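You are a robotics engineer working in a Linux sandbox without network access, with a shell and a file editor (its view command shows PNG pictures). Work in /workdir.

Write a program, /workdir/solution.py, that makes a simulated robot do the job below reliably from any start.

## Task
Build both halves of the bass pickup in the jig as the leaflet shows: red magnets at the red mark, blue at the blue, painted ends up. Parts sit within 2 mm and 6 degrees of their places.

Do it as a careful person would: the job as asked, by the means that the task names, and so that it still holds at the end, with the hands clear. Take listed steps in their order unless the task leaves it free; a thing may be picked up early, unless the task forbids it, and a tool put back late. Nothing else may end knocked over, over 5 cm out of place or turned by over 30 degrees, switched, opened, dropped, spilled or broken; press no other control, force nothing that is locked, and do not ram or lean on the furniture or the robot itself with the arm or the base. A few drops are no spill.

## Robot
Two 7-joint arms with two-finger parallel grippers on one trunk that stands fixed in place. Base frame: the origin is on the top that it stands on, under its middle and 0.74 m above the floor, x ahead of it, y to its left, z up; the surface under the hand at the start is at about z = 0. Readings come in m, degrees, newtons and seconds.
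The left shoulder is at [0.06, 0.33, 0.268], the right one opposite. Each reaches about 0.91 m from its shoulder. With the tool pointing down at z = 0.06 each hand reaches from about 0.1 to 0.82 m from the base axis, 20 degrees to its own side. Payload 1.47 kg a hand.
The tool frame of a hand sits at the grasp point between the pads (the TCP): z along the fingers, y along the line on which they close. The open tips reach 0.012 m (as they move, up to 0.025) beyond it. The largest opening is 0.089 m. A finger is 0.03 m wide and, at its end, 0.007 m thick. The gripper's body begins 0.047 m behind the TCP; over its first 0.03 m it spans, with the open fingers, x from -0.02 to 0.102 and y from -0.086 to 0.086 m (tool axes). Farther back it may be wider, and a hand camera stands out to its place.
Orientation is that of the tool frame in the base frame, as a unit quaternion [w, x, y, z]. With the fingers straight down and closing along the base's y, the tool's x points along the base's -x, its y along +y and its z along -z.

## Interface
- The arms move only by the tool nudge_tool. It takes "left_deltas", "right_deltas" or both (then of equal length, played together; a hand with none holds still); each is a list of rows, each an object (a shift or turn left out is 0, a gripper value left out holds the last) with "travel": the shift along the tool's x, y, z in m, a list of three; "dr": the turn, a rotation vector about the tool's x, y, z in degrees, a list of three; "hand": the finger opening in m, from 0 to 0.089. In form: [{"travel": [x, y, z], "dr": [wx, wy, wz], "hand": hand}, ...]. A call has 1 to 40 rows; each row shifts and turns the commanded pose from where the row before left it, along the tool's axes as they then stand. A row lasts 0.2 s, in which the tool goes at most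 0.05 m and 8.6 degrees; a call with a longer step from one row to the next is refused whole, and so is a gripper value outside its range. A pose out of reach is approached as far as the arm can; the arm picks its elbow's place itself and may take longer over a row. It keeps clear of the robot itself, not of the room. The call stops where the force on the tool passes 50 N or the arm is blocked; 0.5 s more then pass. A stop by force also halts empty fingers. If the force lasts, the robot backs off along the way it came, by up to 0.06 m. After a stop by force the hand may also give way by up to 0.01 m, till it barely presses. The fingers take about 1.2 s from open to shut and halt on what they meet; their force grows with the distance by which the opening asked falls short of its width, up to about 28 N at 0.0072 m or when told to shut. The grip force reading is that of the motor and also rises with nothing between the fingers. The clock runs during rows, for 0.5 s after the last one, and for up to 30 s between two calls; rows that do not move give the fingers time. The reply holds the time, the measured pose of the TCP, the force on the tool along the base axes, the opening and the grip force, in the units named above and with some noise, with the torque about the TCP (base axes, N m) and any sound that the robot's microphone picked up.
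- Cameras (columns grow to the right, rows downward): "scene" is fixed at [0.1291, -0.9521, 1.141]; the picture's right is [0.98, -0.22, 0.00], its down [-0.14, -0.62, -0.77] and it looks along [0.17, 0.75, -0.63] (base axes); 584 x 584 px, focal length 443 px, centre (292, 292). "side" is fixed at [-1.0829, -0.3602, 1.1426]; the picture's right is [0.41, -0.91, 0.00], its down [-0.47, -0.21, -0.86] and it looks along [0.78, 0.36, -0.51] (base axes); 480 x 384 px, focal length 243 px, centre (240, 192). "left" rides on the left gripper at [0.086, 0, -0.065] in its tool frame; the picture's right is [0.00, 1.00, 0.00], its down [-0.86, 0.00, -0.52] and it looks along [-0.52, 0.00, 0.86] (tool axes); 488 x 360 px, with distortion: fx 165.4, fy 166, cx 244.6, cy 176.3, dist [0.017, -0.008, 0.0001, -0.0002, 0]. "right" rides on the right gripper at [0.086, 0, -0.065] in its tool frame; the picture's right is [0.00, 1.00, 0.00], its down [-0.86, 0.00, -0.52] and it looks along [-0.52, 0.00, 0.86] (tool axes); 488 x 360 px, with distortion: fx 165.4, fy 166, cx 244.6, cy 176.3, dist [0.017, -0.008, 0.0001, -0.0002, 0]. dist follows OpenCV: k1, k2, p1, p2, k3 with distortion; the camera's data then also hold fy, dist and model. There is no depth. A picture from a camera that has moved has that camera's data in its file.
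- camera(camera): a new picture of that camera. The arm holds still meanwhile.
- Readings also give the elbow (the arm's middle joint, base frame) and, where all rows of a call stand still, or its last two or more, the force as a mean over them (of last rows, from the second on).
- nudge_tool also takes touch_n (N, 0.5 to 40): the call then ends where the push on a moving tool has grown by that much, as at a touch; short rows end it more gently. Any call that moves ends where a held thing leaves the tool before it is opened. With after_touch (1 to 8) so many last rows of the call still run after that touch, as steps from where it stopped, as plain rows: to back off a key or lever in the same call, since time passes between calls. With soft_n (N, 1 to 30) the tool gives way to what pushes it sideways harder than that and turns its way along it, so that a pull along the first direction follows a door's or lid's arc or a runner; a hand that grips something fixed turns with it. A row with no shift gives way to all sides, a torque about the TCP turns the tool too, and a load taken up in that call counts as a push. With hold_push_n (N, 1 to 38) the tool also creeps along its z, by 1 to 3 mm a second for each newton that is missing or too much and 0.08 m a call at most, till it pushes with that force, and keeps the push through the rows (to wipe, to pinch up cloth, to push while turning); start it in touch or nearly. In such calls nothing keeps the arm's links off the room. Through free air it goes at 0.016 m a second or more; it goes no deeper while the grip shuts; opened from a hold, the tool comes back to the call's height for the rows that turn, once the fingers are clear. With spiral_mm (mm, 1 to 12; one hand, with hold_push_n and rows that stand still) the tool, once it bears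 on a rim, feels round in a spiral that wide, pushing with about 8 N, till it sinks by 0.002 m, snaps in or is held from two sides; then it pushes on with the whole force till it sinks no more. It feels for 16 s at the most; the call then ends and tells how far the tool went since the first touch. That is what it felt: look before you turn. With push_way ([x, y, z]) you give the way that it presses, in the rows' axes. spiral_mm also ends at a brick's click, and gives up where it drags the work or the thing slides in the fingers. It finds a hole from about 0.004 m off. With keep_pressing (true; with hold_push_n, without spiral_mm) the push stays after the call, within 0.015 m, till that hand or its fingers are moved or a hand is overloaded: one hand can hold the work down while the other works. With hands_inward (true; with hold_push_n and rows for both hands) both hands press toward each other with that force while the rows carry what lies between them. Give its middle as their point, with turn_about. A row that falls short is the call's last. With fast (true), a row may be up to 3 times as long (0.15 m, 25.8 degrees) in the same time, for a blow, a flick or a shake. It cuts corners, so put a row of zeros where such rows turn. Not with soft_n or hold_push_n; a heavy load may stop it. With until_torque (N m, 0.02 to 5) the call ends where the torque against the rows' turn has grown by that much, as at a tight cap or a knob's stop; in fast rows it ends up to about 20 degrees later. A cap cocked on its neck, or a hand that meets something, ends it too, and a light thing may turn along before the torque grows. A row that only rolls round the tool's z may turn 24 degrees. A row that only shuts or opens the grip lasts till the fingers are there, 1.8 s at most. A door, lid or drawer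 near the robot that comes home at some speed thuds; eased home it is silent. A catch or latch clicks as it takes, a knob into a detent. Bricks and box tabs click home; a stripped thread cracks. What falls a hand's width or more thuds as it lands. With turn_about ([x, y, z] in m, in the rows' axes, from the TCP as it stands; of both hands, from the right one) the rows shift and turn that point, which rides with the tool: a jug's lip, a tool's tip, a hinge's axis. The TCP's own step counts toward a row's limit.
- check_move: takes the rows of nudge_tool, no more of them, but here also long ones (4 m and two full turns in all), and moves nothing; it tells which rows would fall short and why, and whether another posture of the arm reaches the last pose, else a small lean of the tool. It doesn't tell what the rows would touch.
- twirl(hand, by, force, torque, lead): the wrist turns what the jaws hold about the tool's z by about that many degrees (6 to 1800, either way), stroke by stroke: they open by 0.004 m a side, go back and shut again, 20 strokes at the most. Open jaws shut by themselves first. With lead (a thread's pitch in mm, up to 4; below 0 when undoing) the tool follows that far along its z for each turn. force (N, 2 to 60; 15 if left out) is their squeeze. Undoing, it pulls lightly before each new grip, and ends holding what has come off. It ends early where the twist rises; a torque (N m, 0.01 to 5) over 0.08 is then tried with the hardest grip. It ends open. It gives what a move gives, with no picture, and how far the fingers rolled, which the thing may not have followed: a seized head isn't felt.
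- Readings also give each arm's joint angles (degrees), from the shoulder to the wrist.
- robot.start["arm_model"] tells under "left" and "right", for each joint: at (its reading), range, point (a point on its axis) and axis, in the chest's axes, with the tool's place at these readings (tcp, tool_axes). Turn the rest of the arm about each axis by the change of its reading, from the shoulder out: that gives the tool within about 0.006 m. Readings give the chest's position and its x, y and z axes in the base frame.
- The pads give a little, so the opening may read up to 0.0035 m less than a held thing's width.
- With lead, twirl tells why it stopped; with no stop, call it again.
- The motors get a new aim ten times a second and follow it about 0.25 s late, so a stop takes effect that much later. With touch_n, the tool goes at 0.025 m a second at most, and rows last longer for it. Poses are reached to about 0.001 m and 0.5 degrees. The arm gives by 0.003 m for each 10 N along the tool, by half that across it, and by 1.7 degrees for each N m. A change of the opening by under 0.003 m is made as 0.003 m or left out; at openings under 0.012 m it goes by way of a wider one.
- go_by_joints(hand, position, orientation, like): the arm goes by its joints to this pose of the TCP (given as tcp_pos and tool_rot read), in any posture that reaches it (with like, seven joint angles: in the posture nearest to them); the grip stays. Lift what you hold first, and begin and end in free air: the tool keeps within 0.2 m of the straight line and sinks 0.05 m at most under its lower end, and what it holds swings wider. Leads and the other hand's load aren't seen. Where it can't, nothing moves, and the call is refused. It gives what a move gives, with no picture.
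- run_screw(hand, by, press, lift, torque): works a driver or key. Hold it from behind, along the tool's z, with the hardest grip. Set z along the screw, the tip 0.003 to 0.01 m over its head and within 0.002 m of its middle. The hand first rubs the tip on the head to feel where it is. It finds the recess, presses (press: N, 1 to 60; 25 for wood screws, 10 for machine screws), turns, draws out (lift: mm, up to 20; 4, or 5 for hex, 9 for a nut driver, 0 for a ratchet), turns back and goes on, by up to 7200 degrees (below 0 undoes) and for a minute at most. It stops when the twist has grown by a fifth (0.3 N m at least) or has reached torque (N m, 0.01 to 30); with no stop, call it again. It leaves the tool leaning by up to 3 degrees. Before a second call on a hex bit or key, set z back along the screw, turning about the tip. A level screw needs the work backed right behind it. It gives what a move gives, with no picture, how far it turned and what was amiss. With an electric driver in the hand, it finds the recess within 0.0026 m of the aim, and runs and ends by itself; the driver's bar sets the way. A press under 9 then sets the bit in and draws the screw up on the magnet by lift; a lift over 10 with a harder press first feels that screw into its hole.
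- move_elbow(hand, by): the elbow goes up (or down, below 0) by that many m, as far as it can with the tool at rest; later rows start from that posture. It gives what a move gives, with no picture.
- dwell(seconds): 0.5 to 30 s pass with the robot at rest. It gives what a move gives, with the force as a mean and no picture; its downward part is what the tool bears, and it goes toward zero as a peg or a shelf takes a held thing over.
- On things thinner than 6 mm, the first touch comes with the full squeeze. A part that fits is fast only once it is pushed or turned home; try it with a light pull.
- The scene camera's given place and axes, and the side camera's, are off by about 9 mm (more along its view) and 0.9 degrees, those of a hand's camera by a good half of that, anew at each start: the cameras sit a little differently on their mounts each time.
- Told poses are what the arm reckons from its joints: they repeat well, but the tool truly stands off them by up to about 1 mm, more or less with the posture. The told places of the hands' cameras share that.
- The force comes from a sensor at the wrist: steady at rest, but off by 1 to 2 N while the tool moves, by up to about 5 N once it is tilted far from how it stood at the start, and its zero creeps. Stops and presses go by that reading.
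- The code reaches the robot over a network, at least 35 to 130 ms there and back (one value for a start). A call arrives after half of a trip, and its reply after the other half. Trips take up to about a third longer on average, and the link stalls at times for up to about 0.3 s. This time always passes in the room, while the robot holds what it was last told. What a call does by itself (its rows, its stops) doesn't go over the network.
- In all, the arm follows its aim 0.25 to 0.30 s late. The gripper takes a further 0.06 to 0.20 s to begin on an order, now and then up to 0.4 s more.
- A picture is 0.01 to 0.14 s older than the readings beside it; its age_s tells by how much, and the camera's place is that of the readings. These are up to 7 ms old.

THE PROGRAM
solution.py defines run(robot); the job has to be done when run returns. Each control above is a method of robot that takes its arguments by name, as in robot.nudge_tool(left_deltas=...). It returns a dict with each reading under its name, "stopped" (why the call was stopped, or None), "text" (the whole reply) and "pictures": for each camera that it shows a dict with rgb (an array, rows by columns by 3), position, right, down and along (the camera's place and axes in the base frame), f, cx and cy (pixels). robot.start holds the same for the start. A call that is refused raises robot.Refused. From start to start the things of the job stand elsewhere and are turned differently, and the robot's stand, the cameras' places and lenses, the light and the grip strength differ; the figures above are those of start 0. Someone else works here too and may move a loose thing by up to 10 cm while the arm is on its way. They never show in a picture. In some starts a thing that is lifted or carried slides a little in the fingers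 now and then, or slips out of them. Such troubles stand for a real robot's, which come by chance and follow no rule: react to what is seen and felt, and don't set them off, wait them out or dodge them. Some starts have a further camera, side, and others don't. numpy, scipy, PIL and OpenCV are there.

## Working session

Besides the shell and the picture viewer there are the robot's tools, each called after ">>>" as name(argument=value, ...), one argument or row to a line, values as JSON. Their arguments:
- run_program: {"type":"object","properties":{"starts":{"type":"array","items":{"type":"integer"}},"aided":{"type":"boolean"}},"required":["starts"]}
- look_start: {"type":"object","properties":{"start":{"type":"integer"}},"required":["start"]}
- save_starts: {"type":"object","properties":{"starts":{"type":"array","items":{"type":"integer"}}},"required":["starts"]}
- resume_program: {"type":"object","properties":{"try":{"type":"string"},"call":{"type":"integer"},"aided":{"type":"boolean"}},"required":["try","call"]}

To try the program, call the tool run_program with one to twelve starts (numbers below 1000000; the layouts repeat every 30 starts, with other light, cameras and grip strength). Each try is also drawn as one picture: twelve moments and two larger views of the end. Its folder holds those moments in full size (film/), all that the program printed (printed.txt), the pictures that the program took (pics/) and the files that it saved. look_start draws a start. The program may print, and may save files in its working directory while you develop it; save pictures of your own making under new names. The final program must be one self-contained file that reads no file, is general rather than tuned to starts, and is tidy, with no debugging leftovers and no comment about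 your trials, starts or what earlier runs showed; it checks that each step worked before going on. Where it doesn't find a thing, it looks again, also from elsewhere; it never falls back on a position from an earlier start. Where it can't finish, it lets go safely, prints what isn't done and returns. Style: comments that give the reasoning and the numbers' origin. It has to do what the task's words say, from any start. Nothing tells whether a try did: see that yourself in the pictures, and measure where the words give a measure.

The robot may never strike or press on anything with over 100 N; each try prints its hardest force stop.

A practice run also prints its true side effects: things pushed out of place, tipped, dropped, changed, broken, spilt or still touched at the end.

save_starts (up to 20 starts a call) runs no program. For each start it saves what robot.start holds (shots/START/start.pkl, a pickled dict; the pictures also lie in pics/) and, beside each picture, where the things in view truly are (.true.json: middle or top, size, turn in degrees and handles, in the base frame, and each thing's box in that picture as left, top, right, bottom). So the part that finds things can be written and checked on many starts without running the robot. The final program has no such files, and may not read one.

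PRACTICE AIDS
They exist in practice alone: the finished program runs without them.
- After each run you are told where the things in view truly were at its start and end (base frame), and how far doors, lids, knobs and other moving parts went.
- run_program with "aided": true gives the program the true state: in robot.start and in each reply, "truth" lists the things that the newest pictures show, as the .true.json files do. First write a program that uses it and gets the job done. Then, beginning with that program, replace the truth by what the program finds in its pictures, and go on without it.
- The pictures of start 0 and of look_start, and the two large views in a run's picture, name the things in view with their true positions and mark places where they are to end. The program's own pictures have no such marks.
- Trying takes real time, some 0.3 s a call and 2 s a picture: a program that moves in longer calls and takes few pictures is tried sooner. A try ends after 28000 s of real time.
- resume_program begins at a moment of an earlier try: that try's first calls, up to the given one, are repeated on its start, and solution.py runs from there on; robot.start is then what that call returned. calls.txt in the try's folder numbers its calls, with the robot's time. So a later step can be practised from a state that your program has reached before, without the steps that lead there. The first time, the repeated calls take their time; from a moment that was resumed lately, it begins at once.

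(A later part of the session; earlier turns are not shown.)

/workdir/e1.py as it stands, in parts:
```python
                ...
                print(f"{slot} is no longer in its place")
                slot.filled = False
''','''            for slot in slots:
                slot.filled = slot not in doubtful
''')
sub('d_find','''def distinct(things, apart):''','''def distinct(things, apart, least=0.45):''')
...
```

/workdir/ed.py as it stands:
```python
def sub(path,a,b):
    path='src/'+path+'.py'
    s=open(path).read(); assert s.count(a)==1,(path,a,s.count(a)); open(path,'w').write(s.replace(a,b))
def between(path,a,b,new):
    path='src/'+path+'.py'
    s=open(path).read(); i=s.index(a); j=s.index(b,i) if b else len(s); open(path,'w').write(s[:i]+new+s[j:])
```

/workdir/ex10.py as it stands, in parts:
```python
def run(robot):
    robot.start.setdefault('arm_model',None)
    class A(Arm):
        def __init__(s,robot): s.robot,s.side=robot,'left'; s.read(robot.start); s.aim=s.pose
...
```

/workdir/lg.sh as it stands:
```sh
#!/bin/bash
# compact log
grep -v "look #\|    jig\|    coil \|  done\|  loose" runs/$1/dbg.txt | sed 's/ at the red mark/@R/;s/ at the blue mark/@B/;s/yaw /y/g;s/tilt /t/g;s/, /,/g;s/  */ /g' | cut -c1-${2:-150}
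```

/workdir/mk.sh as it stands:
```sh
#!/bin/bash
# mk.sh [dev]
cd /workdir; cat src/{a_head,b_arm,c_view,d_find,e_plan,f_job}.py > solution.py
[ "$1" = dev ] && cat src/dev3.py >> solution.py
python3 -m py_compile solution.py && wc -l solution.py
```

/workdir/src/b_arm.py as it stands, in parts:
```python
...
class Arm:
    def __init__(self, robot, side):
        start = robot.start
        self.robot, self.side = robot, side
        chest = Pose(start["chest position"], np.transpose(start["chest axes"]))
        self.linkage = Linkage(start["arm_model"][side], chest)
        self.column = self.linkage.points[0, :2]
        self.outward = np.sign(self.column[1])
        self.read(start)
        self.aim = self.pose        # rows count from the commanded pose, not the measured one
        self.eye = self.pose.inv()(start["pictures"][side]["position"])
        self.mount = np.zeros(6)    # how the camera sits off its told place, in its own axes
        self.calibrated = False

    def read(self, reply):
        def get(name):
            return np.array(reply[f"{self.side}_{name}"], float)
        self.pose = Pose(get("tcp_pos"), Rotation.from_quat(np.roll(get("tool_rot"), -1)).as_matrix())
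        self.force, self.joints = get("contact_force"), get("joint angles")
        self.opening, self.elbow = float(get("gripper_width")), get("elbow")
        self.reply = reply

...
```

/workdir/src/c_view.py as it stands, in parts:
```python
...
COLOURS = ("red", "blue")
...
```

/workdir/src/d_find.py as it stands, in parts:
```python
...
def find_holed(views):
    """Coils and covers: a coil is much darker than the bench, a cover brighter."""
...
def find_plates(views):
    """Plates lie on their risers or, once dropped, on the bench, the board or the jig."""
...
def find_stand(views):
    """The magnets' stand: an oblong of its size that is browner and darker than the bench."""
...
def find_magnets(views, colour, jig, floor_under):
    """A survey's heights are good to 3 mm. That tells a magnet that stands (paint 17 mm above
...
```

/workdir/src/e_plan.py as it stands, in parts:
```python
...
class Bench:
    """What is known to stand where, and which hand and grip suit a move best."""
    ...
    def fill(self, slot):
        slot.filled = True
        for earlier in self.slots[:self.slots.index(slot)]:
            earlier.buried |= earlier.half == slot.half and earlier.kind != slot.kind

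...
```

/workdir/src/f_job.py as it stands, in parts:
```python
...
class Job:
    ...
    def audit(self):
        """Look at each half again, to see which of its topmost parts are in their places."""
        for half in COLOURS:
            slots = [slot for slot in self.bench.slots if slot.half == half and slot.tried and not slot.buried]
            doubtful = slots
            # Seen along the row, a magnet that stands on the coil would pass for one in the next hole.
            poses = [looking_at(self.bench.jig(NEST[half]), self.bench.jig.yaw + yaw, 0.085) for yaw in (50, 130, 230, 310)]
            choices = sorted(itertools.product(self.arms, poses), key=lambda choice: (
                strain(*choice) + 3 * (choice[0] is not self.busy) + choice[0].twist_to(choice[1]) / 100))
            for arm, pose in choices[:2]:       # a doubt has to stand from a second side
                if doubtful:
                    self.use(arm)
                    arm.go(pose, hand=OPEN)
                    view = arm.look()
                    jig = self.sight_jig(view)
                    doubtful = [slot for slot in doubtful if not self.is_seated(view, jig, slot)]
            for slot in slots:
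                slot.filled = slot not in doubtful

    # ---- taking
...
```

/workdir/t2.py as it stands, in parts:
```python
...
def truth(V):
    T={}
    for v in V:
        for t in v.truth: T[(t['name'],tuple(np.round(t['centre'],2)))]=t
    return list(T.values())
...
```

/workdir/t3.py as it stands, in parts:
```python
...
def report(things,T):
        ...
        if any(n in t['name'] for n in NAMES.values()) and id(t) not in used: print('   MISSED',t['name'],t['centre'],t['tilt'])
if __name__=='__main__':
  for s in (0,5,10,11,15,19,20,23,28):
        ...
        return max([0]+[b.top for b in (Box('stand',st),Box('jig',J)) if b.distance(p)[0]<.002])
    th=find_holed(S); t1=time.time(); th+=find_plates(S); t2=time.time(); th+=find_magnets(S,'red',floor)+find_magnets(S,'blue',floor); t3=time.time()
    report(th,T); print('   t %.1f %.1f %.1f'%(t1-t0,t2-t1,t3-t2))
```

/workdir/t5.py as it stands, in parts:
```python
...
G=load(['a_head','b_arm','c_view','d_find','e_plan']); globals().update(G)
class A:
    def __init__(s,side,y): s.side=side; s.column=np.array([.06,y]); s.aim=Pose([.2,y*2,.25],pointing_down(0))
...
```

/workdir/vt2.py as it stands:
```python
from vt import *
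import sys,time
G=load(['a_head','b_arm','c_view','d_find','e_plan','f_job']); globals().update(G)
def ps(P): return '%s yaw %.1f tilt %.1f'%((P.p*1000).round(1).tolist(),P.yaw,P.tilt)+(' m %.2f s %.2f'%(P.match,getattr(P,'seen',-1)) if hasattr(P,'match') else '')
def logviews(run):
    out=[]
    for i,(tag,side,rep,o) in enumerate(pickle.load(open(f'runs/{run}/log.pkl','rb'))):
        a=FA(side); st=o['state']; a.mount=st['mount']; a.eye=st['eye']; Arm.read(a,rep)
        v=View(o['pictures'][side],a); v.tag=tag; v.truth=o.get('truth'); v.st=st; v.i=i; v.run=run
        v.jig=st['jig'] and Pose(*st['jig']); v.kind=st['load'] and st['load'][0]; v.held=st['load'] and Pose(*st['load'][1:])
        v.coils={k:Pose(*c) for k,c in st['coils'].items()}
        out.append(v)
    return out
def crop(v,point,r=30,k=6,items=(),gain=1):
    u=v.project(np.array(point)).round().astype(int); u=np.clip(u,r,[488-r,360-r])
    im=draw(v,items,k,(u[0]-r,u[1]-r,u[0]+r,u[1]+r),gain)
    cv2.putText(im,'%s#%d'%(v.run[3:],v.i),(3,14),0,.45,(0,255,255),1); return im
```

```bash
cd /workdir; python3 - <<'E'
from ed import *
sub('f_job','''                slot.filled = slot not in doubtful
''','''                slot.filled = False
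                if slot not in doubtful:
                    self.bench.fill(slot)
''')
E
cat > t8.py <<'E'
# detector check on the surveys of logged runs
from vt2 import *
from t3 import report, truth
def surveys(V):
    out=[];cur=[]
    for v in V:
        if v.tag=='sweep': cur.append(v)
        if len(cur)==8: out.append(cur); cur=[]
    return out
def check(run,maxn=3):
    V=logviews(run); last={v.arm.side:v.arm.mount for v in V}
    for v in V: v.arm.mount=last[v.arm.side]
    arms={}
    for v in V: v.arm=arms.setdefault(v.arm.side,v.arm)
    for S in surveys(V)[:maxn]:
        nxt=[v for v in V if v.i>S[-1].i and v.tag not in('calibrate','sweep')] or [S[-1]]
        B=Bench([]); B.jig=nxt[0].jig; B.coils=nxt[0].coils
        for s,f in zip(B.slots,S[0].st['filled']): s.filled=f
        t0=time.time(); B.stand=find_stand(S)
        th=find_holed(S)+find_plates(S)+sum((find_magnets(S,c,B.jig,B.floor_under) for c in COLOURS),[])
        print('==',run,S[0].i,'t %.1f'%(time.time()-t0),sum(s.filled for s in B.slots)); report(th,truth(S))
if __name__=='__main__':
    for r in sys.argv[1:]: check(r)
E
python3 t8.py 019_start10 019_start19 019_start21 017_start0 016_start21 2>&1 | cut -c1-200
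sed -i "s/find_magnets(S,'red',floor)+find_magnets(S,'blue',floor)/find_magnets(S,'red',J,floor)+find_magnets(S,'blue',J,floor)/" t3.py; python3 t3.py | cut -c1-200
```

```text
== 019_start10 0 t 9.7 0
   cov100 cov100 coi96 coi95 pla100 pla100 red88 red87 red82 red74 blu95 blu91 blu83 blu81
== 019_start10 15 t 10.0 0
   cov100 cov100 coi98 coi97 pla100 pla100 red95 red81 red79 red76 blu94 blu91 blu88 blu83
== 019_start10 112 t 9.0 12
   cov100 cov99 red96 red90 red87 red85 blu100 blu88
   MISSED brass base plate [0.315, -0.077, 0.019] 0
   MISSED wound coil [0.317, 0.014, 0.028] 0
   MISSED brass base plate [0.317, 0.013, 0.019] 0
   MISSED wound coil [0.315, -0.077, 0.028] 0
   MISSED south pole magnet [0.314, 0.019, 0.03] 0
   MISSED south pole magnet [0.32, 0.008, 0.03] 0
== 019_start19 0 t 9.8 0
   red m 1.00 FALSE [ 0.334 -0.305  0.028]
   red m 0.99 FALSE [ 0.283 -0.209  0.028]
   red m 0.95 FALSE [ 0.283 -0.241  0.028]
   red m 0.88 FALSE [ 0.335 -0.273  0.028]
   blue m 0.97 FALSE [ 0.335 -0.241  0.028]
   blue m 0.96 FALSE [ 0.283 -0.305  0.028]
   blue m 0.95 FALSE [ 0.283 -0.273  0.028]
   cov100 cov100 coi97 coi96 pla100 pla88 red100 red99 red95 red88 blu97 blu96 blu95
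   MISSED north pole magnet [0.284, -0.202, 0.022] 0
   MISSED north pole magnet [0.284, -0.234, 0.022] 0
   MISSED north pole magnet [0.336, -0.266, 0.022] 0
   MISSED north pole magnet [0.336, -0.298, 0.022] 0
   MISSED south pole magnet [0.363, -0.235, 0.01] 0
   MISSED south pole magnet [0.336, -0.234, 0.022] 0
   MISSED south pole magnet [0.284, -0.266, 0.022] 0
   MISSED south pole magnet [0.284, -0.298, 0.022] 0
== 019_start21 0 t 11.0 0
   cover m 0.85 d [ 0.  -1.3  2.8] tilt 0/0
   red m 0.51 d [-0.4  0.7  0. ] tilt 0/0
   coi88 coi85 cov85 cov84 pla99 pla78 red87 red85 red67 red51 blu100 blu88 blu85 blu63
== 019_start21 17 t 10.7 0
   red m 0.60 d [ 1.   1.9 -0. ] tilt 90/90
   cov98 coi86 coi84 cov79 pla99 pla64 red79 red69 red67 red60 blu98 blu94 blu91 blu68
== 019_start21 26 t 10.8 0
   red m 0.47 d [-0.4  1.   0. ] tilt 0/0
   cov89 coi88 cov87 coi81 pla100 pla67 red90 red88 red74 red47 blu100 blu99 blu96 blu70
Traceback (most recent call last):
  File "/workdir/t8.py", line 23, in <module>
    for r in sys.argv[1:]: check(r)
                           ~~~~~^^^
  File "/workdir/t8.py", line 11, in check
    V=logviews(run); last={v.arm.side:v.arm.mount for v in V}
  File "/workdir/vt2.py", line 7, in logviews
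    for i,(tag,side,rep,o) in enumerate(pickle.load(open(f'runs/{run}/log.pkl','rb'))):
                                                    ~~~~^^^^^^^^^^^^^^^^^^^^^^^^^^^^
FileNotFoundError: [Errno 2] No such file or directory: 'runs/017_start0/log.pkl'
== 0
   red m 0.59 d [1.2 1.7 0. ] tilt 0/0
   coi86 cov86 coi84 cov74 pla92 pla92 red74 red67 red63 red59 blu98 blu95 blu82 blu78
   t 3.8 4.6 2.5
== 5
   coi99 cov97 coi92 cov88 pla99 pla99 red90 red86 red77 red69 blu92 blu90 blu83 blu74
   t 3.0 3.7 2.4
== 10
   cov100 cov100 coi97 coi95 pla100 pla100 red94 red92 red90 red88 blu96 blu95 blu87 blu82
   t 2.7 3.5 2.4
== 11
   cov83 cov82 coi72 coi68 pla68 pla66 red96 red90 red88 red79 blu100 blu100 blu99 blu90
   t 3.6 4.7 2.5
== 15
   cov100 cov100 coi99 coi94 pla100 pla100 red86 red85 red78 red77 blu95 blu87 blu85 blu85
   t 2.7 3.9 2.4
== 19
   cov100 cov100 coi99 coi97 pla100 pla99 red94 red88 red85 red85 blu92 blu85 blu83 blu78
   t 2.9 3.9 2.5
== 20
   cover m 0.56 d [-0.4  0.1 -0.6] tilt 0/0
   coi91 cov86 coi85 cov56 pla99 pla92 red74 red73 red68 red65 blu82 blu81 blu79 blu74
   t 3.5 4.0 2.3
== 23
   red m 0.58 d [-0.2 -0.   0. ] tilt 0/0
   cov100 cov100 coi99 coi97 pla100 pla99 red90 red87 red73 red58 blu94 blu87 blu82 blu77
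   t 2.8 3.7 2.5
== 28
   coil m 0.59 d [-0.5  0.1  0.6] tilt 0/0
   cov92 cov80 coi78 coi59 pla78 pla61 red76 red72 red71 red62 blu82 blu82 blu82 blu68
   t 3.5 4.5 2.4
```

```bash
cd /workdir; python3 - <<'E'
import re
s=open('t5.py').read()
s=s.replace("class A:","class A(Arm):")
open('t5.py','w').write(s)
E
python3 t5.py | cut -c1-170
```

```text
0 L1 L0 L1 L0 R10(3) R11(3) -- -- R0 R4(3) -- -- L4 L3 leaf 74 t 1.4
1 L0 R1 R0 R0 R0 L2 L5(3) L~!7 L0 L1 L4 L6(3) L2 R3 leaf 51 t 4.3
2 L1 L0 L1 L1 R5(3) R4(3) R4(3) R4(3) R1 R1 R2 R2 L3 R3 leaf 51 t 4.6
3 L1 L1 L1 L1 L1 R4 R7(3) R13(3) R0 R0 R2 R16(3) R3 R3 leaf 68 t 4.9
4 L1 L1 L1 L1 L0 L0 R1 L~!10(1) L0 L1 L~1 L9(3) L2 L4 leaf 1000 t 3.8
5 L0 L1 L0 L1 R1 R1 R8(3) R9(3) R3(3) R4(3) R10(3) R20(3) R1 L3 leaf 1000 t 4.7
6 L1 R2 R1 R1 L2 R3 L5 L5(3) L0 L0 L1 L~10 L1 L2 leaf 64 t 4.3
7 L1 L1 L0 L1 L0 L0 L1 -- L0 L0 L0 L8(3) L1 L3 leaf 50 t 3.5
8 L0 R1 R0 R1 R0 L5 L6(3) -- L0 L4(3) -- -- L1 R2 leaf 46 t 2.7
9 L0 L1 L0 L1 -- -- -- -- R1 -- -- -- R2 L5 leaf 61 t 0.5
10 L1 L1 L1 R3 R0 R0 R0 R0 R0 R0 R0 R4(3) L3 L4 leaf 61 t 4.1
11 L1 R2 R1 R1 R0 L2 L12(3) L~!4(1) L1 L1 L2 L4 L1 L2 leaf 44 t 4.2
12 L0 R1 R0 R1 R0 L1 R~!1 -- R0 R~1 R4(3) L~!7(1) L1 L2 leaf 42 t 1.8
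13 L1 L1 L1 L1 L0 L0 R1 R4 R0 R0 R0 R0 L3 L3 leaf 44 t 4.4
14 L1 L1 L0 L1 L0 L1 L1 L10(3) L0 L0 L~1 L11(3) L3 L3 leaf 40 t 4.8
15 L1 L1 L0 L1 L0 L0 L1 L~14(2) L0 L0 R2 R8(3) L3 L3 leaf 1000 t 3.9
16 R2 R14 R1 R20(4) R0 R0 L~2 -- L0 L0 L5(3) L~8 L2 L2 leaf 62 t 4.7
17 L0 R1 R0 R0 R0 R0 L2 L12(3) L9(3) L10(3) L17(3) R~!1 R2 R2 leaf 54 t 4.4
18 L0 R1 R0 R0 R0 R0 L1 L0 L0 L0 L3 L9(3) L1 R8(4) leaf 52 t 3.8
19 L1 L1 L0 L1 L0 L0 L0 L1 L0 L0 L0 L8(3) L1 L3 leaf 41 t 4.1
20 L1 L1 L0 L2 R1 R4(3) R4(3) R~!0 R1 R2 R4(3) R7(3) R2 L3 leaf 50 t 3.0
21 L0 L0 L0 L0 R~1 R3 R4(3) L9 R1 R0 R6(3) R~8 R1 R2 leaf 40 t 3.0
22 L0 L0 L0 L0 R1 R0 R0 R4(3) R0 R0 R0 R8(3) R2 R2 leaf 1000 t 3.5
23 L0 L0 L0 L1 R1 R4(3) R4(3) -- R3 R~!0 -- -- R1 L2 leaf 56 t 1.3
24 L1 L1 L0 L0 L0 L0 L1 R2 R0 R0 R0 L3 L3 L3 leaf 78 t 5.0
25 L1 R2 R1 R1 R0 L2 L1 R5(3) R0 R~1 -- -- R2 R2 leaf 63 t 2.1
26 L1 L1 L1 L1 L0 L1 R3 R~!1 R0 R0 R~0 R10(3) R2 R3 leaf 50 t 4.1
27 L0 R1 R0 R0 R0 R0 R0 R11(3) R0 R0 R2 R4(3) R2 L3 leaf 69 t 5.1
28 L0 L1 L0 L1 L0 L0 L1 L~!2 L0 L0 L0 R2 R4 R6(4) leaf 87 t 3.6
29 L1 L1 L1 L7(1) R1 R0 R0 R5(3) R0 R0 R0 R5(3) R2 R2 leaf 1000 t 3.5
```

```bash
cd /workdir; ./mk.sh dev
```

```text
1667 solution.py
```

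>>> run_program(
  starts=[1,21,12],
  aided=true,
)

```text
start 1: the program ran to its end; ended at 750 s after 550 calls; force stops 0; side effects: none; picture: runs/022_start1/film.png
truly, at the start (base frame, m): pickup jig middle [0.221, -0.093, 0.012], turned -36.0 degrees; brass base plate middle [0.209, 0.18, 0.017], turned -87.0 degrees; wound coil middle [0.272, 0.154, 0.016], turned -90.0 degrees; pickup cover middle [0.248, 0.296, 0.007], turned 132.0 degrees; north pole magnet middle [0.19, -0.27, 0.004], turned -82.0 degrees; north pole magnet middle [0.234, -0.284, 0.022], turned -90.0 degrees; north pole magnet middle [0.286, -0.316, 0.022], turned -90.0 degrees; north pole magnet middle [0.315, -0.307, 0.01], turned -3.0 degrees; brass base plate middle [0.209, 0.09, 0.017], turned -92.0 degrees; wound coil middle [0.343, 0.164, 0.016], turned 10.0 degrees; pickup cover middle [0.337, 0.09, 0.015], turned -96.0 degrees; south pole magnet middle [0.286, -0.252, 0.022], turned -90.0 degrees; south pole magnet middle [0.314, -0.256, 0.01], turned 72.0 degrees; south pole magnet middle [0.234, -0.316, 0.022], turned -90.0 degrees; south pole magnet middle [0.234, -0.348, 0.022], turned -90.0 degrees; pickup leaflet middle [0.497, -0.086, 0.133], turned -89.0 degrees
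truly, at the end (base frame, m): pickup jig middle [0.221, -0.093, 0.012], turned -36.0 degrees; brass base plate middle [0.202, -0.051, 0.019], turned -36.0 degrees; wound coil middle [0.241, -0.134, 0.028], turned -36.0 degrees; pickup cover middle [0.241, -0.134, 0.031], turned 144.0 degrees; north pole magnet middle [0.216, -0.062, 0.03], turned 129.0 degrees; north pole magnet middle [0.197, -0.048, 0.03], turned -126.0 degrees; north pole magnet middle [0.187, -0.041, 0.03], turned -37.0 degrees; north pole magnet middle [0.207, -0.055, 0.03], turned -51.0 degrees; brass base plate middle [0.24, -0.134, 0.019], turned -36.0 degrees; wound coil middle [0.202, -0.051, 0.028], turned -36.0 degrees; pickup cover middle [0.202, -0.051, 0.031], turned -36.0 degrees; south pole magnet middle [0.246, -0.138, 0.03], turned -111.0 degrees; blue tour t-shirt middle [0.291, -0.637, 0.046], its own corners (two of the hem, then the upper outer ends) [[0.333, -0.538, 0.002], [0.315, -0.57, 0.002], [0.251, -0.54, 0.031], [0.265, -0.541, 0.004]], the middle of its top edge [0.27, -0.695, 0.079], 12% lying open; patch plug middle [0.198, 0.55, 0.011], turned -90.0 degrees; patch plug middle [0.198, 0.51, 0.011], turned -90.0 degrees; patch lead middle [0.297, 0.531, 0.007]
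the left arm was stopped: stopped in row 3 (left hand): the held thing left the tool; looking again
a plate part has slipped out of the hand; looking again
the left arm was stopped: stopped in row 11 (left hand): the held thing left the tool; looking again
a coil at the red mark would not go in; looking again
Both halves are built.

start 21: the program ran to its end; ended at 730 s after 510 calls; force stops 0; side effects: none; picture: runs/022_start21/film.png
truly, at the start (base frame, m): pickup jig middle [0.262, -0.194, 0.012], turned -6.0 degrees; brass base plate middle [0.209, 0.03, 0.017], turned -87.0 degrees; wound coil middle [0.25, 0.134, 0.008], turned 25.0 degrees; pickup cover middle [0.332, 0.096, 0.012], turned 54.0 degrees; north pole magnet middle [0.234, -0.402, 0.022], turned -90.0 degrees; north pole magnet middle [0.202, -0.376, 0.01], turned 103.0 degrees; north pole magnet middle [0.316, -0.507, 0.01], turned 101.0 degrees; north pole magnet middle [0.332, -0.477, 0.004], turned -91.0 degrees; brass base plate middle [0.209, -0.06, 0.017], turned -92.0 degrees; wound coil middle [0.273, -0.06, 0.016], turned -85.0 degrees; pickup cover middle [0.337, -0.06, 0.015], turned -96.0 degrees; south pole magnet middle [0.315, -0.424, 0.01], turned -6.0 degrees; south pole magnet middle [0.286, -0.434, 0.022], turned -90.0 degrees; south pole magnet middle [0.19, -0.465, 0.004], turned 87.0 degrees; south pole magnet middle [0.234, -0.498, 0.022], turned -90.0 degrees; pickup leaflet middle [0.485, -0.194, 0.133], turned -89.0 degrees
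truly, at the end (base frame, m): pickup jig middle [0.262, -0.194, 0.012], turned -6.0 degrees; brass base plate middle [0.299, -0.22, 0.019], turned -6.0 degrees; wound coil middle [0.224, -0.168, 0.028], turned -6.0 degrees; pickup cover middle [0.332, 0.096, 0.012], turned 54.0 degrees; north pole magnet middle [0.206, -0.166, 0.03], turned -95.0 degrees; north pole magnet middle [0.23, -0.169, 0.03], turned 89.0 degrees; north pole magnet middle [0.219, -0.168, 0.03], turned 109.0 degrees; north pole magnet middle [0.242, -0.17, 0.03], turned 163.0 degrees; brass base plate middle [0.224, -0.168, 0.019], turned -6.0 degrees; wound coil middle [0.3, -0.22, 0.028], turned -6.0 degrees; pickup cover middle [0.337, -0.06, 0.015], turned -96.0 degrees; south pole magnet middle [0.305, -0.221, 0.03], turned -36.0 degrees; south pole magnet middle [0.282, -0.218, 0.03], turned -126.0 degrees; south pole magnet middle [0.338, -0.223, 0.025], turned 88.0 degrees; south pole magnet middle [0.294, -0.22, 0.03], turned -95.0 degrees; blue tour t-shirt middle [0.291, -0.787, 0.046], its own corners (two of the hem, then the upper outer ends) [[0.333, -0.688, 0.002], [0.315, -0.72, 0.002], [0.251, -0.69, 0.031], [0.265, -0.691, 0.004]], the middle of its top edge [0.27, -0.845, 0.079], 12% lying open
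a red part is not where it was; looking again
the left arm cannot reach [ 0.191 -0.373  0.072]; looking again
a blue magnet at the blue mark does not seem to sit right; looking again
nothing was found for a blue magnet at the blue mark; looking again
nothing was found for a blue magnet at the blue mark; looking again
Not done: a blue magnet at the blue mark; a cover at the red mark; a cover at the blue mark

start 12: the program ran to its end; ended at 260 s after 188 calls; force stops 0; side effects: sp north1 is still touched; picture: runs/022_start12/film.png
truly, at the start (base frame, m): pickup jig middle [0.205, -0.088, 0.012], turned 145.0 degrees; brass base plate middle [0.209, 0.18, 0.017], turned -87.0 degrees; wound coil middle [0.241, 0.275, 0.008], turned -2.0 degrees; pickup cover middle [0.334, 0.272, 0.007], turned 141.0 degrees; north pole magnet middle [0.233, -0.255, 0.022], turned -85.0 degrees; north pole magnet middle [0.291, -0.314, 0.022], turned -85.0 degrees; north pole magnet middle [0.331, -0.305, 0.004], turned 134.0 degrees; brass base plate middle [0.209, 0.09, 0.017], turned -92.0 degrees; wound coil middle [0.273, 0.09, 0.016], turned -85.0 degrees; pickup cover middle [0.337, 0.09, 0.015], turned -96.0 degrees; south pole magnet middle [0.296, -0.207, 0.004], turned -156.0 degrees; south pole magnet middle [0.288, -0.282, 0.022], turned -85.0 degrees; south pole magnet middle [0.199, -0.357, 0.004], turned -84.0 degrees; south pole magnet middle [0.242, -0.351, 0.022], turned -85.0 degrees; pickup leaflet middle [0.498, -0.051, 0.133], turned -85.0 degrees; coil board middle [0.275, 0.135, 0.008], turned -90.0 degrees
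truly, at the end (base frame, m): pickup jig middle [0.205, -0.088, 0.012], turned 145.0 degrees; wound coil middle [0.185, -0.047, 0.028], turned -35.0 degrees; pickup cover middle [0.334, 0.272, 0.007], turned 141.0 degrees; north pole magnet middle [0.23, -0.133, 0.03], turned -98.0 degrees; north pole magnet middle [0.223, -0.127, 0.053], turned -16.0 degrees; north pole magnet middle [0.24, -0.139, 0.03], turned -122.0 degrees; north pole magnet middle [0.331, -0.305, 0.004], turned 134.0 degrees; wound coil middle [0.226, -0.129, 0.028], turned -35.0 degrees; pickup cover middle [0.337, 0.09, 0.015], turned -96.0 degrees; south pole magnet middle [0.296, -0.207, 0.004], turned -156.0 degrees; south pole magnet middle [0.288, -0.282, 0.022], turned -85.0 degrees; south pole magnet middle [0.199, -0.357, 0.004], turned -84.0 degrees; south pole magnet middle [0.242, -0.351, 0.022], turned -85.0 degrees; magnet stand middle [0.263, -0.301, 0.009], turned -85.0 degrees; blue tour t-shirt middle [0.291, -0.637, 0.046], its own corners (two of the hem, then the upper outer ends) [[0.333, -0.538, 0.002], [0.315, -0.57, 0.002], [0.251, -0.54, 0.031], [0.265, -0.541, 0.004]], the middle of its top edge [0.27, -0.695, 0.079], 12% lying open; pedal board middle [0.17, -0.21, -0.156], turned -90.0 degrees
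Traceback (most recent call last):
  File "solution.py", line 1665, in run
    try: _run(robot)
         ~~~~^^^^^^^
  File "solution.py", line 1587, in run
    job.build()
    ~~~~~~~~~^^
  File "solution.py", line 1559, in build
    self.advance(self.bench.missing()[0])
    ~~~~~~~~~~~~^^^^^^^^^^^^^^^^^^^^^^^^^
  File "solution.py", line 1529, in advance
    self.seat(slot)
    ~~~~~~~~~^^^^^^
  File "solution.py", line 1617, in g
    try: r=f(self,*a,**k)
           ~^^^^^^^^^^^^^
  File "solution.py", line 1490, in seat
    if not any(self.try_in(slot, spin, attempt) for attempt in range(len(SEARCH))):
           ~~~^^^^^^^^^^^^^^^^^^^^^^^^^^^^^^^^^^^^^^^^^^^^^^^^^^^^^^^^^^^^^^^^^^^^
  File "solution.py", line 1490, in <genexpr>
    if not any(self.try_in(slot, spin, attempt) for attempt in range(len(SEARCH))):
               ~~~~~~~~~~~^^^^^^^^^^^^^^^^^^^^^
  File "solution.py", line 1617, in g
    try: r=f(self,*a,**k)
           ~^^^^^^^^^^^^^
  File "solution.py", line 1458, in try_in
    held = self.sight_load(view, attempt > 0)
  File "solution.py", line 1617, in g
    try: r=f(self,*a,**k)
           ~^^^^^^^^^^^^^
  File "solution.py", line 1432, in sight_load
    slides = [held.varied([x * MM, 0, 0, 0, np.radians(pitch), 0])
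             ~~~~~~~~~~~~~~~~~~~~~~~~~~~~~~~~~~~~~~~~~~~~~~~~~~~~~
TypeError: can't multiply sequence by non-int of type 'numpy.bool'
```

```bash
cd /workdir; ./lg.sh 022_start1 130 | grep -v "settle\|grip p\|held \[" | head -120
```

```text
 ELBOW right [76.0,-39.0,-45.0,127.0,-27.0,84.0,-138.0] [31.0,-25.0,-12.0,128.0,-5.0,77.0,-159.0] dt 1.6 [-0.1,0.1,-0.3] None
 ELBOW right [-28.0,-35.0,-30.0,140.0,-18.0,72.0,-78.0] [-36.0,-33.0,-24.0,141.0,-14.0,71.0,-81.0] dt 14.8 [0.3,0.9,-0.2] None
 cal right [-1.5,1.7,0.5] [0.15 0.24 0.19] [221.3,-92.9,18.0] y-36.5 t0.0 m 0.99 s 0.99
 ELBOW right [16.0,-41.0,51.0,164.0,40.0,52.0,31.0] [44.0,-30.0,20.0,166.0,14.0,43.0,51.0] dt 1.7 [-0.1,-0.3,-0.4] None
 ELBOW left [-31.0,-34.0,-28.0,141.0,-16.0,71.0,-79.0] [-42.0,-32.0,-19.0,141.0,-10.0,70.0,-84.0] dt 29.9 [0.0,-0.4,-0.5] None
 cal left [-3.4,-2.3,4.7] [-0.21 0.03 0.04] [221.1,-92.9,18.0] y-35.8 t0.0 m 1.00 s 0.99
PLAN a plate@R left plate cost 0.6 drawback 0.0 [209.2,89.4,17.7] y-91.5 t0.0 real 138
 part [209.1,90.6,18.6] y-91.6 t0.0 m 1.00 s 1.00 TRUE d [0.1,0.6,0.6] y-92.0 t0
 feel False short [0.3,0.7,-0.6] p [209.8,90.9,40.3] f [-0.2,-0.6,0.0] w 38.1
 STOP stopped in row 3 (left hand): the held thing left the tool; the commanded pose is now the measured one t 85.2
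 !! take the left arm was stopped: stopped in row 3 (left hand): the held thing left the tool
 ELBOW left [76.0,-35.0,-49.0,149.0,-18.0,70.0,-136.0] [48.0,-25.0,-22.0,150.0,-2.0,67.0,-150.0] dt 1.5 [0.3,-0.5,0.3] None
 ELBOW left [28.0,-37.0,-34.0,154.0,-15.0,72.0,-152.0] [5.0,-31.0,-13.0,155.0,-3.0,70.0,-164.0] dt 1.3 [0.1,-0.5,0.0] None
 ELBOW right [19.0,-70.0,-53.0,136.0,-50.0,98.0,-45.0] [-44.0,-31.0,-17.0,141.0,-9.0,70.0,-85.0] dt 61.6 [-0.2,0.3,-0.1] None
PLAN a plate@R right plate cost 0.9 drawback 0.0 [208.9,180.0,17.9] y-86.8 t0.0 real 266
 part [209.2,181.2,19.9] y-87.4 t0.0 m 1.00 s 1.00 TRUE d [0.2,1.2,1.9] y-87.0 t0
 feel False short [-0.1,-0.0,-0.1] p [209.2,181.1,41.1] f [0.3,-0.1,0.4] w 37.5
 load [0.1,-0.1,22.4] y-179.5 t0.2 m 0.87 blind TRUE d [-0.9,0.6,2.0] y-37.0 t0
 feel True short [0.1,0.5,-6.4] p [202.7,-51.2,48.4] f [-0.3,0.2,0.1] w 0.0
 TRY plate 0 False
 !! sight_load a plate part has slipped out of the hand
 !! try_in a plate part has slipped out of the hand
 !! seat a plate part has slipped out of the hand
 seated a plate@R True off [-0.5,0.6,1.0] y2.8 t2.9 m 0.83 s 1.00 TRUE d [-2.1,2.4,-1.6] y-35.0 t5
PLAN a plate@B left plate cost 0.6 drawback 0.0 [209.2,88.5,17.4] y88.7 t0.0 real 411
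 part [209.2,89.0,18.5] y88.7 t0.0 m 1.00 s 1.00 TRUE d [0.2,0.0,0.5] y-92.0 t0
 feel False short [-0.2,-0.4,0.6] p [209.6,89.2,39.0] f [-0.1,-0.3,0.1] w 38.1
 load [0.6,0.2,21.1] y179.8 t0.3 m 0.95 blind TRUE d [0.9,-1.2,1.4] y-36.0 t0
 feel False short [0.6,0.1,-2.3] p [240.4,-134.6,43.2] f [-0.3,2.1,4.7] w 26.0
 TRY plate 0 True
 seated a plate@B True off [-0.1,-0.2,1.0] y0.6 t0.5 m 0.98 s 1.00 TRUE d [0.6,-0.4,1.0] y-36.0 t0
PLAN a coil@R left coil cost 0.4 drawback 0.0 [272.0,153.4,23.5] y90.8 t0.0 real 490
 part [271.9,154.9,23.2] y90.6 t0.0 m 0.98 s 1.00 TRUE d [-0.1,0.9,-0.8] y-90.0 t0
 feel False short [0.4,-0.3,0.5] p [272.2,154.5,37.8] f [-0.2,-0.2,-0.3] w 38.1
 STOP stopped in row 11 (left hand): the held thing left the tool; the commanded pose is now the measured one t 222.5
 !! seat the left arm was stopped: stopped in row 11 (left hand): the held thing left the tool
 ELBOW right [-32.0,-34.0,-27.0,141.0,-16.0,71.0,-80.0] [-42.0,-32.0,-19.0,141.0,-10.0,70.0,-84.0] dt 75.9 [0.4,-0.9,-0.2] None
 seated a plate@R True off [-0.4,0.8,0.7] y1.9 t2.3 m 0.83 s 1.00 TRUE d [-1.9,2.4,-2.2] y-35.0 t5
 seated a plate@B True off [-0.4,-0.9,1.0] y0.0 t1.4 m 0.92 s 1.00 TRUE d [0.1,-1.1,1.0] y-36.0 t0
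PLAN a coil@R right coil cost 0.4 drawback 0.0 [343.0,164.1,24.0] y10.1 t0.0 real 598
 part [344.6,164.1,22.8] y9.5 t0.0 m 0.95 s 1.00 TRUE d [1.6,0.1,-1.2] y10.0 t0
 feel False short [-0.3,-0.6,0.3] p [345.0,163.6,37.6] f [0.4,-0.1,0.3] w 38.4
 load [0.4,-0.1,14.7] y-179.4 t0.0 m 0.85 blind TRUE d [1.3,-0.8,-1.2] y-37.0 t0
 feel True short [0.3,0.6,-6.2] p [202.5,-51.2,54.6] f [-0.2,-0.5,0.7] w 26.0
 TRY coil 0 False
 load [0.2,-0.2,15.0] y-179.3 t0.0 m 0.83 blind TRUE d [1.3,-0.2,-1.1] y-36.0 t0
 feel True short [0.0,0.2,-5.9] p [202.1,-51.4,54.5] f [0.0,-0.2,0.5] w 26.0
 TRY coil 1 False
 load [0.3,-0.1,15.0] y-179.4 t0.1 m 0.85 blind TRUE d [1.5,-0.3,-1.2] y-36.0 t0
 feel True short [-0.0,0.5,-5.8] p [201.3,-50.7,54.3] f [0.2,-0.3,0.2] w 26.0
 TRY coil 2 False
 load [0.6,-0.1,14.5] y-179.6 t0.1 m 0.82 blind TRUE d [0.7,-1.0,-1.1] y-36.0 t0
 feel True short [0.2,0.8,-6.5] p [203.6,-51.5,54.5] f [0.3,-0.2,0.1] w 26.0
 TRY coil 3 False
 load [0.4,-0.2,14.8] y-179.6 t0.0 m 0.85 blind TRUE d [1.1,-0.8,-1.3] y-36.0 t0
 feel True short [-0.3,0.4,-6.1] p [202.2,-52.2,54.3] f [0.0,-0.3,0.3] w 26.0
 TRY coil 4 False
 load [0.4,-0.2,14.8] y-179.4 t0.1 m 0.87 blind TRUE d [1.5,-1.1,-1.4] y-36.0 t0
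 feel True short [0.2,0.6,-6.1] p [202.8,-50.4,54.4] f [-0.1,-0.2,0.6] w 26.0
 TRY coil 5 False
 load [0.5,-0.3,15.0] y-179.8 t0.1 m 0.84 blind TRUE d [1.1,-0.6,-0.9] y-36.0 t1
 feel True short [-0.3,1.1,-5.9] p [201.6,-49.8,54.3] f [-0.1,0.3,0.6] w 26.0
 TRY coil 6 False
 load [0.6,-0.3,14.4] y-179.7 t0.0 m 0.83 blind TRUE d [1.2,-0.3,-1.3] y-37.0 t0
 feel True short [-0.2,0.2,-6.5] p [204.4,-52.9,54.3] f [0.5,-0.1,0.3] w 26.0
 TRY coil 7 False
 !! seat a coil@R would not go in
 load [0.4,-0.2,15.0] y-179.4 t0.0 m 0.84 blind TRUE d [0.7,-0.6,-1.0] y-36.0 t0
 feel True short [-0.1,1.2,-5.6] p [202.6,-50.4,54.0] f [0.0,-0.3,0.5] w 26.0
 TRY coil 0 False
 load [0.5,-0.2,14.6] y-179.5 t0.1 m 0.29 blind TRUE d [1.0,-0.9,-2.1] y-36.0 t1
 feel True short [0.0,0.5,-6.5] p [202.4,-51.0,54.3] f [0.1,-0.1,0.2] w 26.0
 TRY coil 1 False
 load [0.6,-0.3,14.3] y-179.4 t0.1 m 0.90 blind TRUE d [1.4,-1.0,-1.7] y-36.0 t0
 feel True short [-0.2,0.6,-6.4] p [201.9,-51.0,54.3] f [0.5,-0.3,0.7] w 26.0
 TRY coil 2 False
 load [0.6,-0.1,14.4] y-179.7 t0.1 m 0.81 blind TRUE d [0.9,-0.5,-1.3] y-36.0 t1
 feel True short [0.6,0.4,-5.9] p [203.2,-51.8,53.8] f [0.3,-0.3,-0.3] w 26.0
 TRY coil 3 False
 load [0.3,-0.3,14.5] y-179.6 t0.1 m 0.81 blind TRUE d [0.7,-0.1,-1.1] y-37.0 t1
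 feel True short [0.4,0.5,-4.3] p [201.9,-51.7,52.5] f [0.8,0.0,0.0] w 26.0
 TRY coil 4 False
 load [0.1,-0.2,14.6] y-179.6 t0.1 m 0.88 blind TRUE d [1.4,-0.2,-0.8] y-36.0 t0
 feel True short [-0.3,-0.1,-3.7] p [203.0,-51.3,51.9] f [0.0,-0.8,0.3] w 26.0
 TRY coil 5 True
 seated a coil@R True off [0.2,0.1,-0.5] y0.4 t0.9 m 0.81 s 1.00 TRUE d [-0.1,0.2,-0.1] y-36.0 t0
PLAN a coil@B right coil cost 4.8 drawback 3.0 [226.0,18.6,19.5] y131.6 t8.1 real 1022
 part [225.8,20.5,18.6] y130.8 t8.5 m 0.90 s 1.00 TRUE d [-0.6,1.6,-1.3] y-49.0 t9
 feel False short [-0.8,0.1,-0.1] p [218.2,27.9,35.4] f [0.2,0.1,0.3] w 32.9
 load [12.0,0.1,14.9] y-179.6 t0.2 m 0.91 blind TRUE d [-1.0,0.1,-1.7] y-37.0 t2
 feel True short [-0.0,0.2,-3.0] p [231.1,-127.2,51.6] f [0.0,0.0,0.9] w 26.0
 TRY coil 0 True
 seated a coil@B True off [0.1,-0.0,0.1] y0.1 t2.8 m 0.93 s 1.00 TRUE d [-0.6,0.7,-1.7] y-36.0 t3
PLAN a red magnet@R right red cost 1.0 drawback 0.0 [286.1,-316.1,32.0] y90.0 t0.0 real 1093
 ELBOW right [18.0,-35.0,42.0,167.0,33.0,45.0,67.0] [34.0,-30.0,24.0,168.0,18.0,41.0,78.0] dt 2.0 [0.3,0.0,-0.3] None
 part [286.7,-316.0,32.0] y90.0 t0.0 m 0.77 s 1.00 TRUE d [0.7,0.0,-0.0] y-90.0 t0
 feel False short [0.0,0.1,-0.4] p [286.6,-305.5,48.5] f [0.2,-0.2,0.5] w 17.7
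 load [10.5,-0.1,16.5] y-180.0 t0.0 m 0.58 blind TRUE d [-0.4,-0.2,-0.3] y-37.0 t1
 feel False short [0.2,-0.3,0.8] p [178.7,-34.5,65.9] f [0.3,0.0,0.2] w 8.1
 TRY red 0 True
 seated a red magnet@R True off [-0.4,0.1,-0.0] y-0.0 t0.0 m 1.00 s 1.00 TRUE d [0.3,0.8,0.3] y-37.0 t0
PLAN a red magnet@R left red cost 2.2 drawback 0.0 [234.1,-283.1,32.0] y-180.0 t0.0 real 1138
 part [234.2,-284.2,32.0] y-180.0 t0.0 m 1.00 s 1.00 TRUE d [0.2,-0.2,-0.0] y-90.0 t0
 feel False short [-0.0,0.2,-0.1] p [223.7,-284.4,48.2] f [-0.2,-0.7,0.4] w 18.0
 ELBOW left [-68.0,-57.0,125.0,81.0,48.0,67.0,50.0] [-92.0,-43.0,162.0,83.0,15.0,55.0,67.0] dt 1.5 [0.3,0.0,0.8] None
 load [10.3,0.1,16.2] y180.0 t0.0 m 0.69 blind TRUE d [0.6,0.2,-0.1] y-126.0 t2
 feel False short [-0.1,-0.3,0.2] p [188.5,-41.2,66.1] f [-0.1,-0.1,-0.1] w 8.1
 TRY red 0 True
 seated a red magnet@R True off [-0.2,-0.1,-0.0] y-0.0 t0.0 m 1.00 s 1.00 TRUE d [0.6,0.9,-0.1] y-126.0 t0
PLAN a red magnet@R left red cost 5.4 drawback 3.0 [314.9,-307.6,20.0] y0.0 t0.0 real 1202
 part [314.7,-306.6,20.0] y0.0 t0.0 m 0.65 s 1.00 TRUE d [-0.3,0.4,-0.0] y-3.0 t0
 feel False short [0.0,-0.4,0.4] p [321.7,-307.0,37.6] f [-0.1,-0.2,0.3] w 17.7
 load [10.4,0.2,15.8] y180.0 t12.0 m 0.73 blind TRUE d [0.1,0.6,-0.3] y-39.0 t0
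 feel False short [-0.2,-0.1,0.1] p [211.3,-57.9,67.6] f [-0.1,-0.6,0.1] w 8.1
 TRY red 0 True
 seated a red magnet@R True off [0.8,-0.1,0.0] y-0.0 t0.0 m 1.00 s 1.00 TRUE d [-0.3,0.6,0.2] y-51.0 t0
PLAN a red magnet@R ASIDE left red cost 3.0 drawback 0.0 [179.6,-270.5,4.0] y8.1 t90.0 real 1272
 part [180.3,-271.1,4.0] y8.1 t90.0 m 0.77 s 1.00 TRUE d [0.2,0.4,-0.0] y-82.0 t90
 feel True short [-0.4,0.1,-1.6] p [189.8,-269.8,25.2] f [0.0,0.0,0.6] w 17.7
 ELBOW left [-66.0,-53.0,130.0,88.0,45.0,60.0,61.0] [-87.0,-42.0,161.0,91.0,17.0,50.0,76.0] dt 1.3 [0.7,0.2,-0.4] None
```

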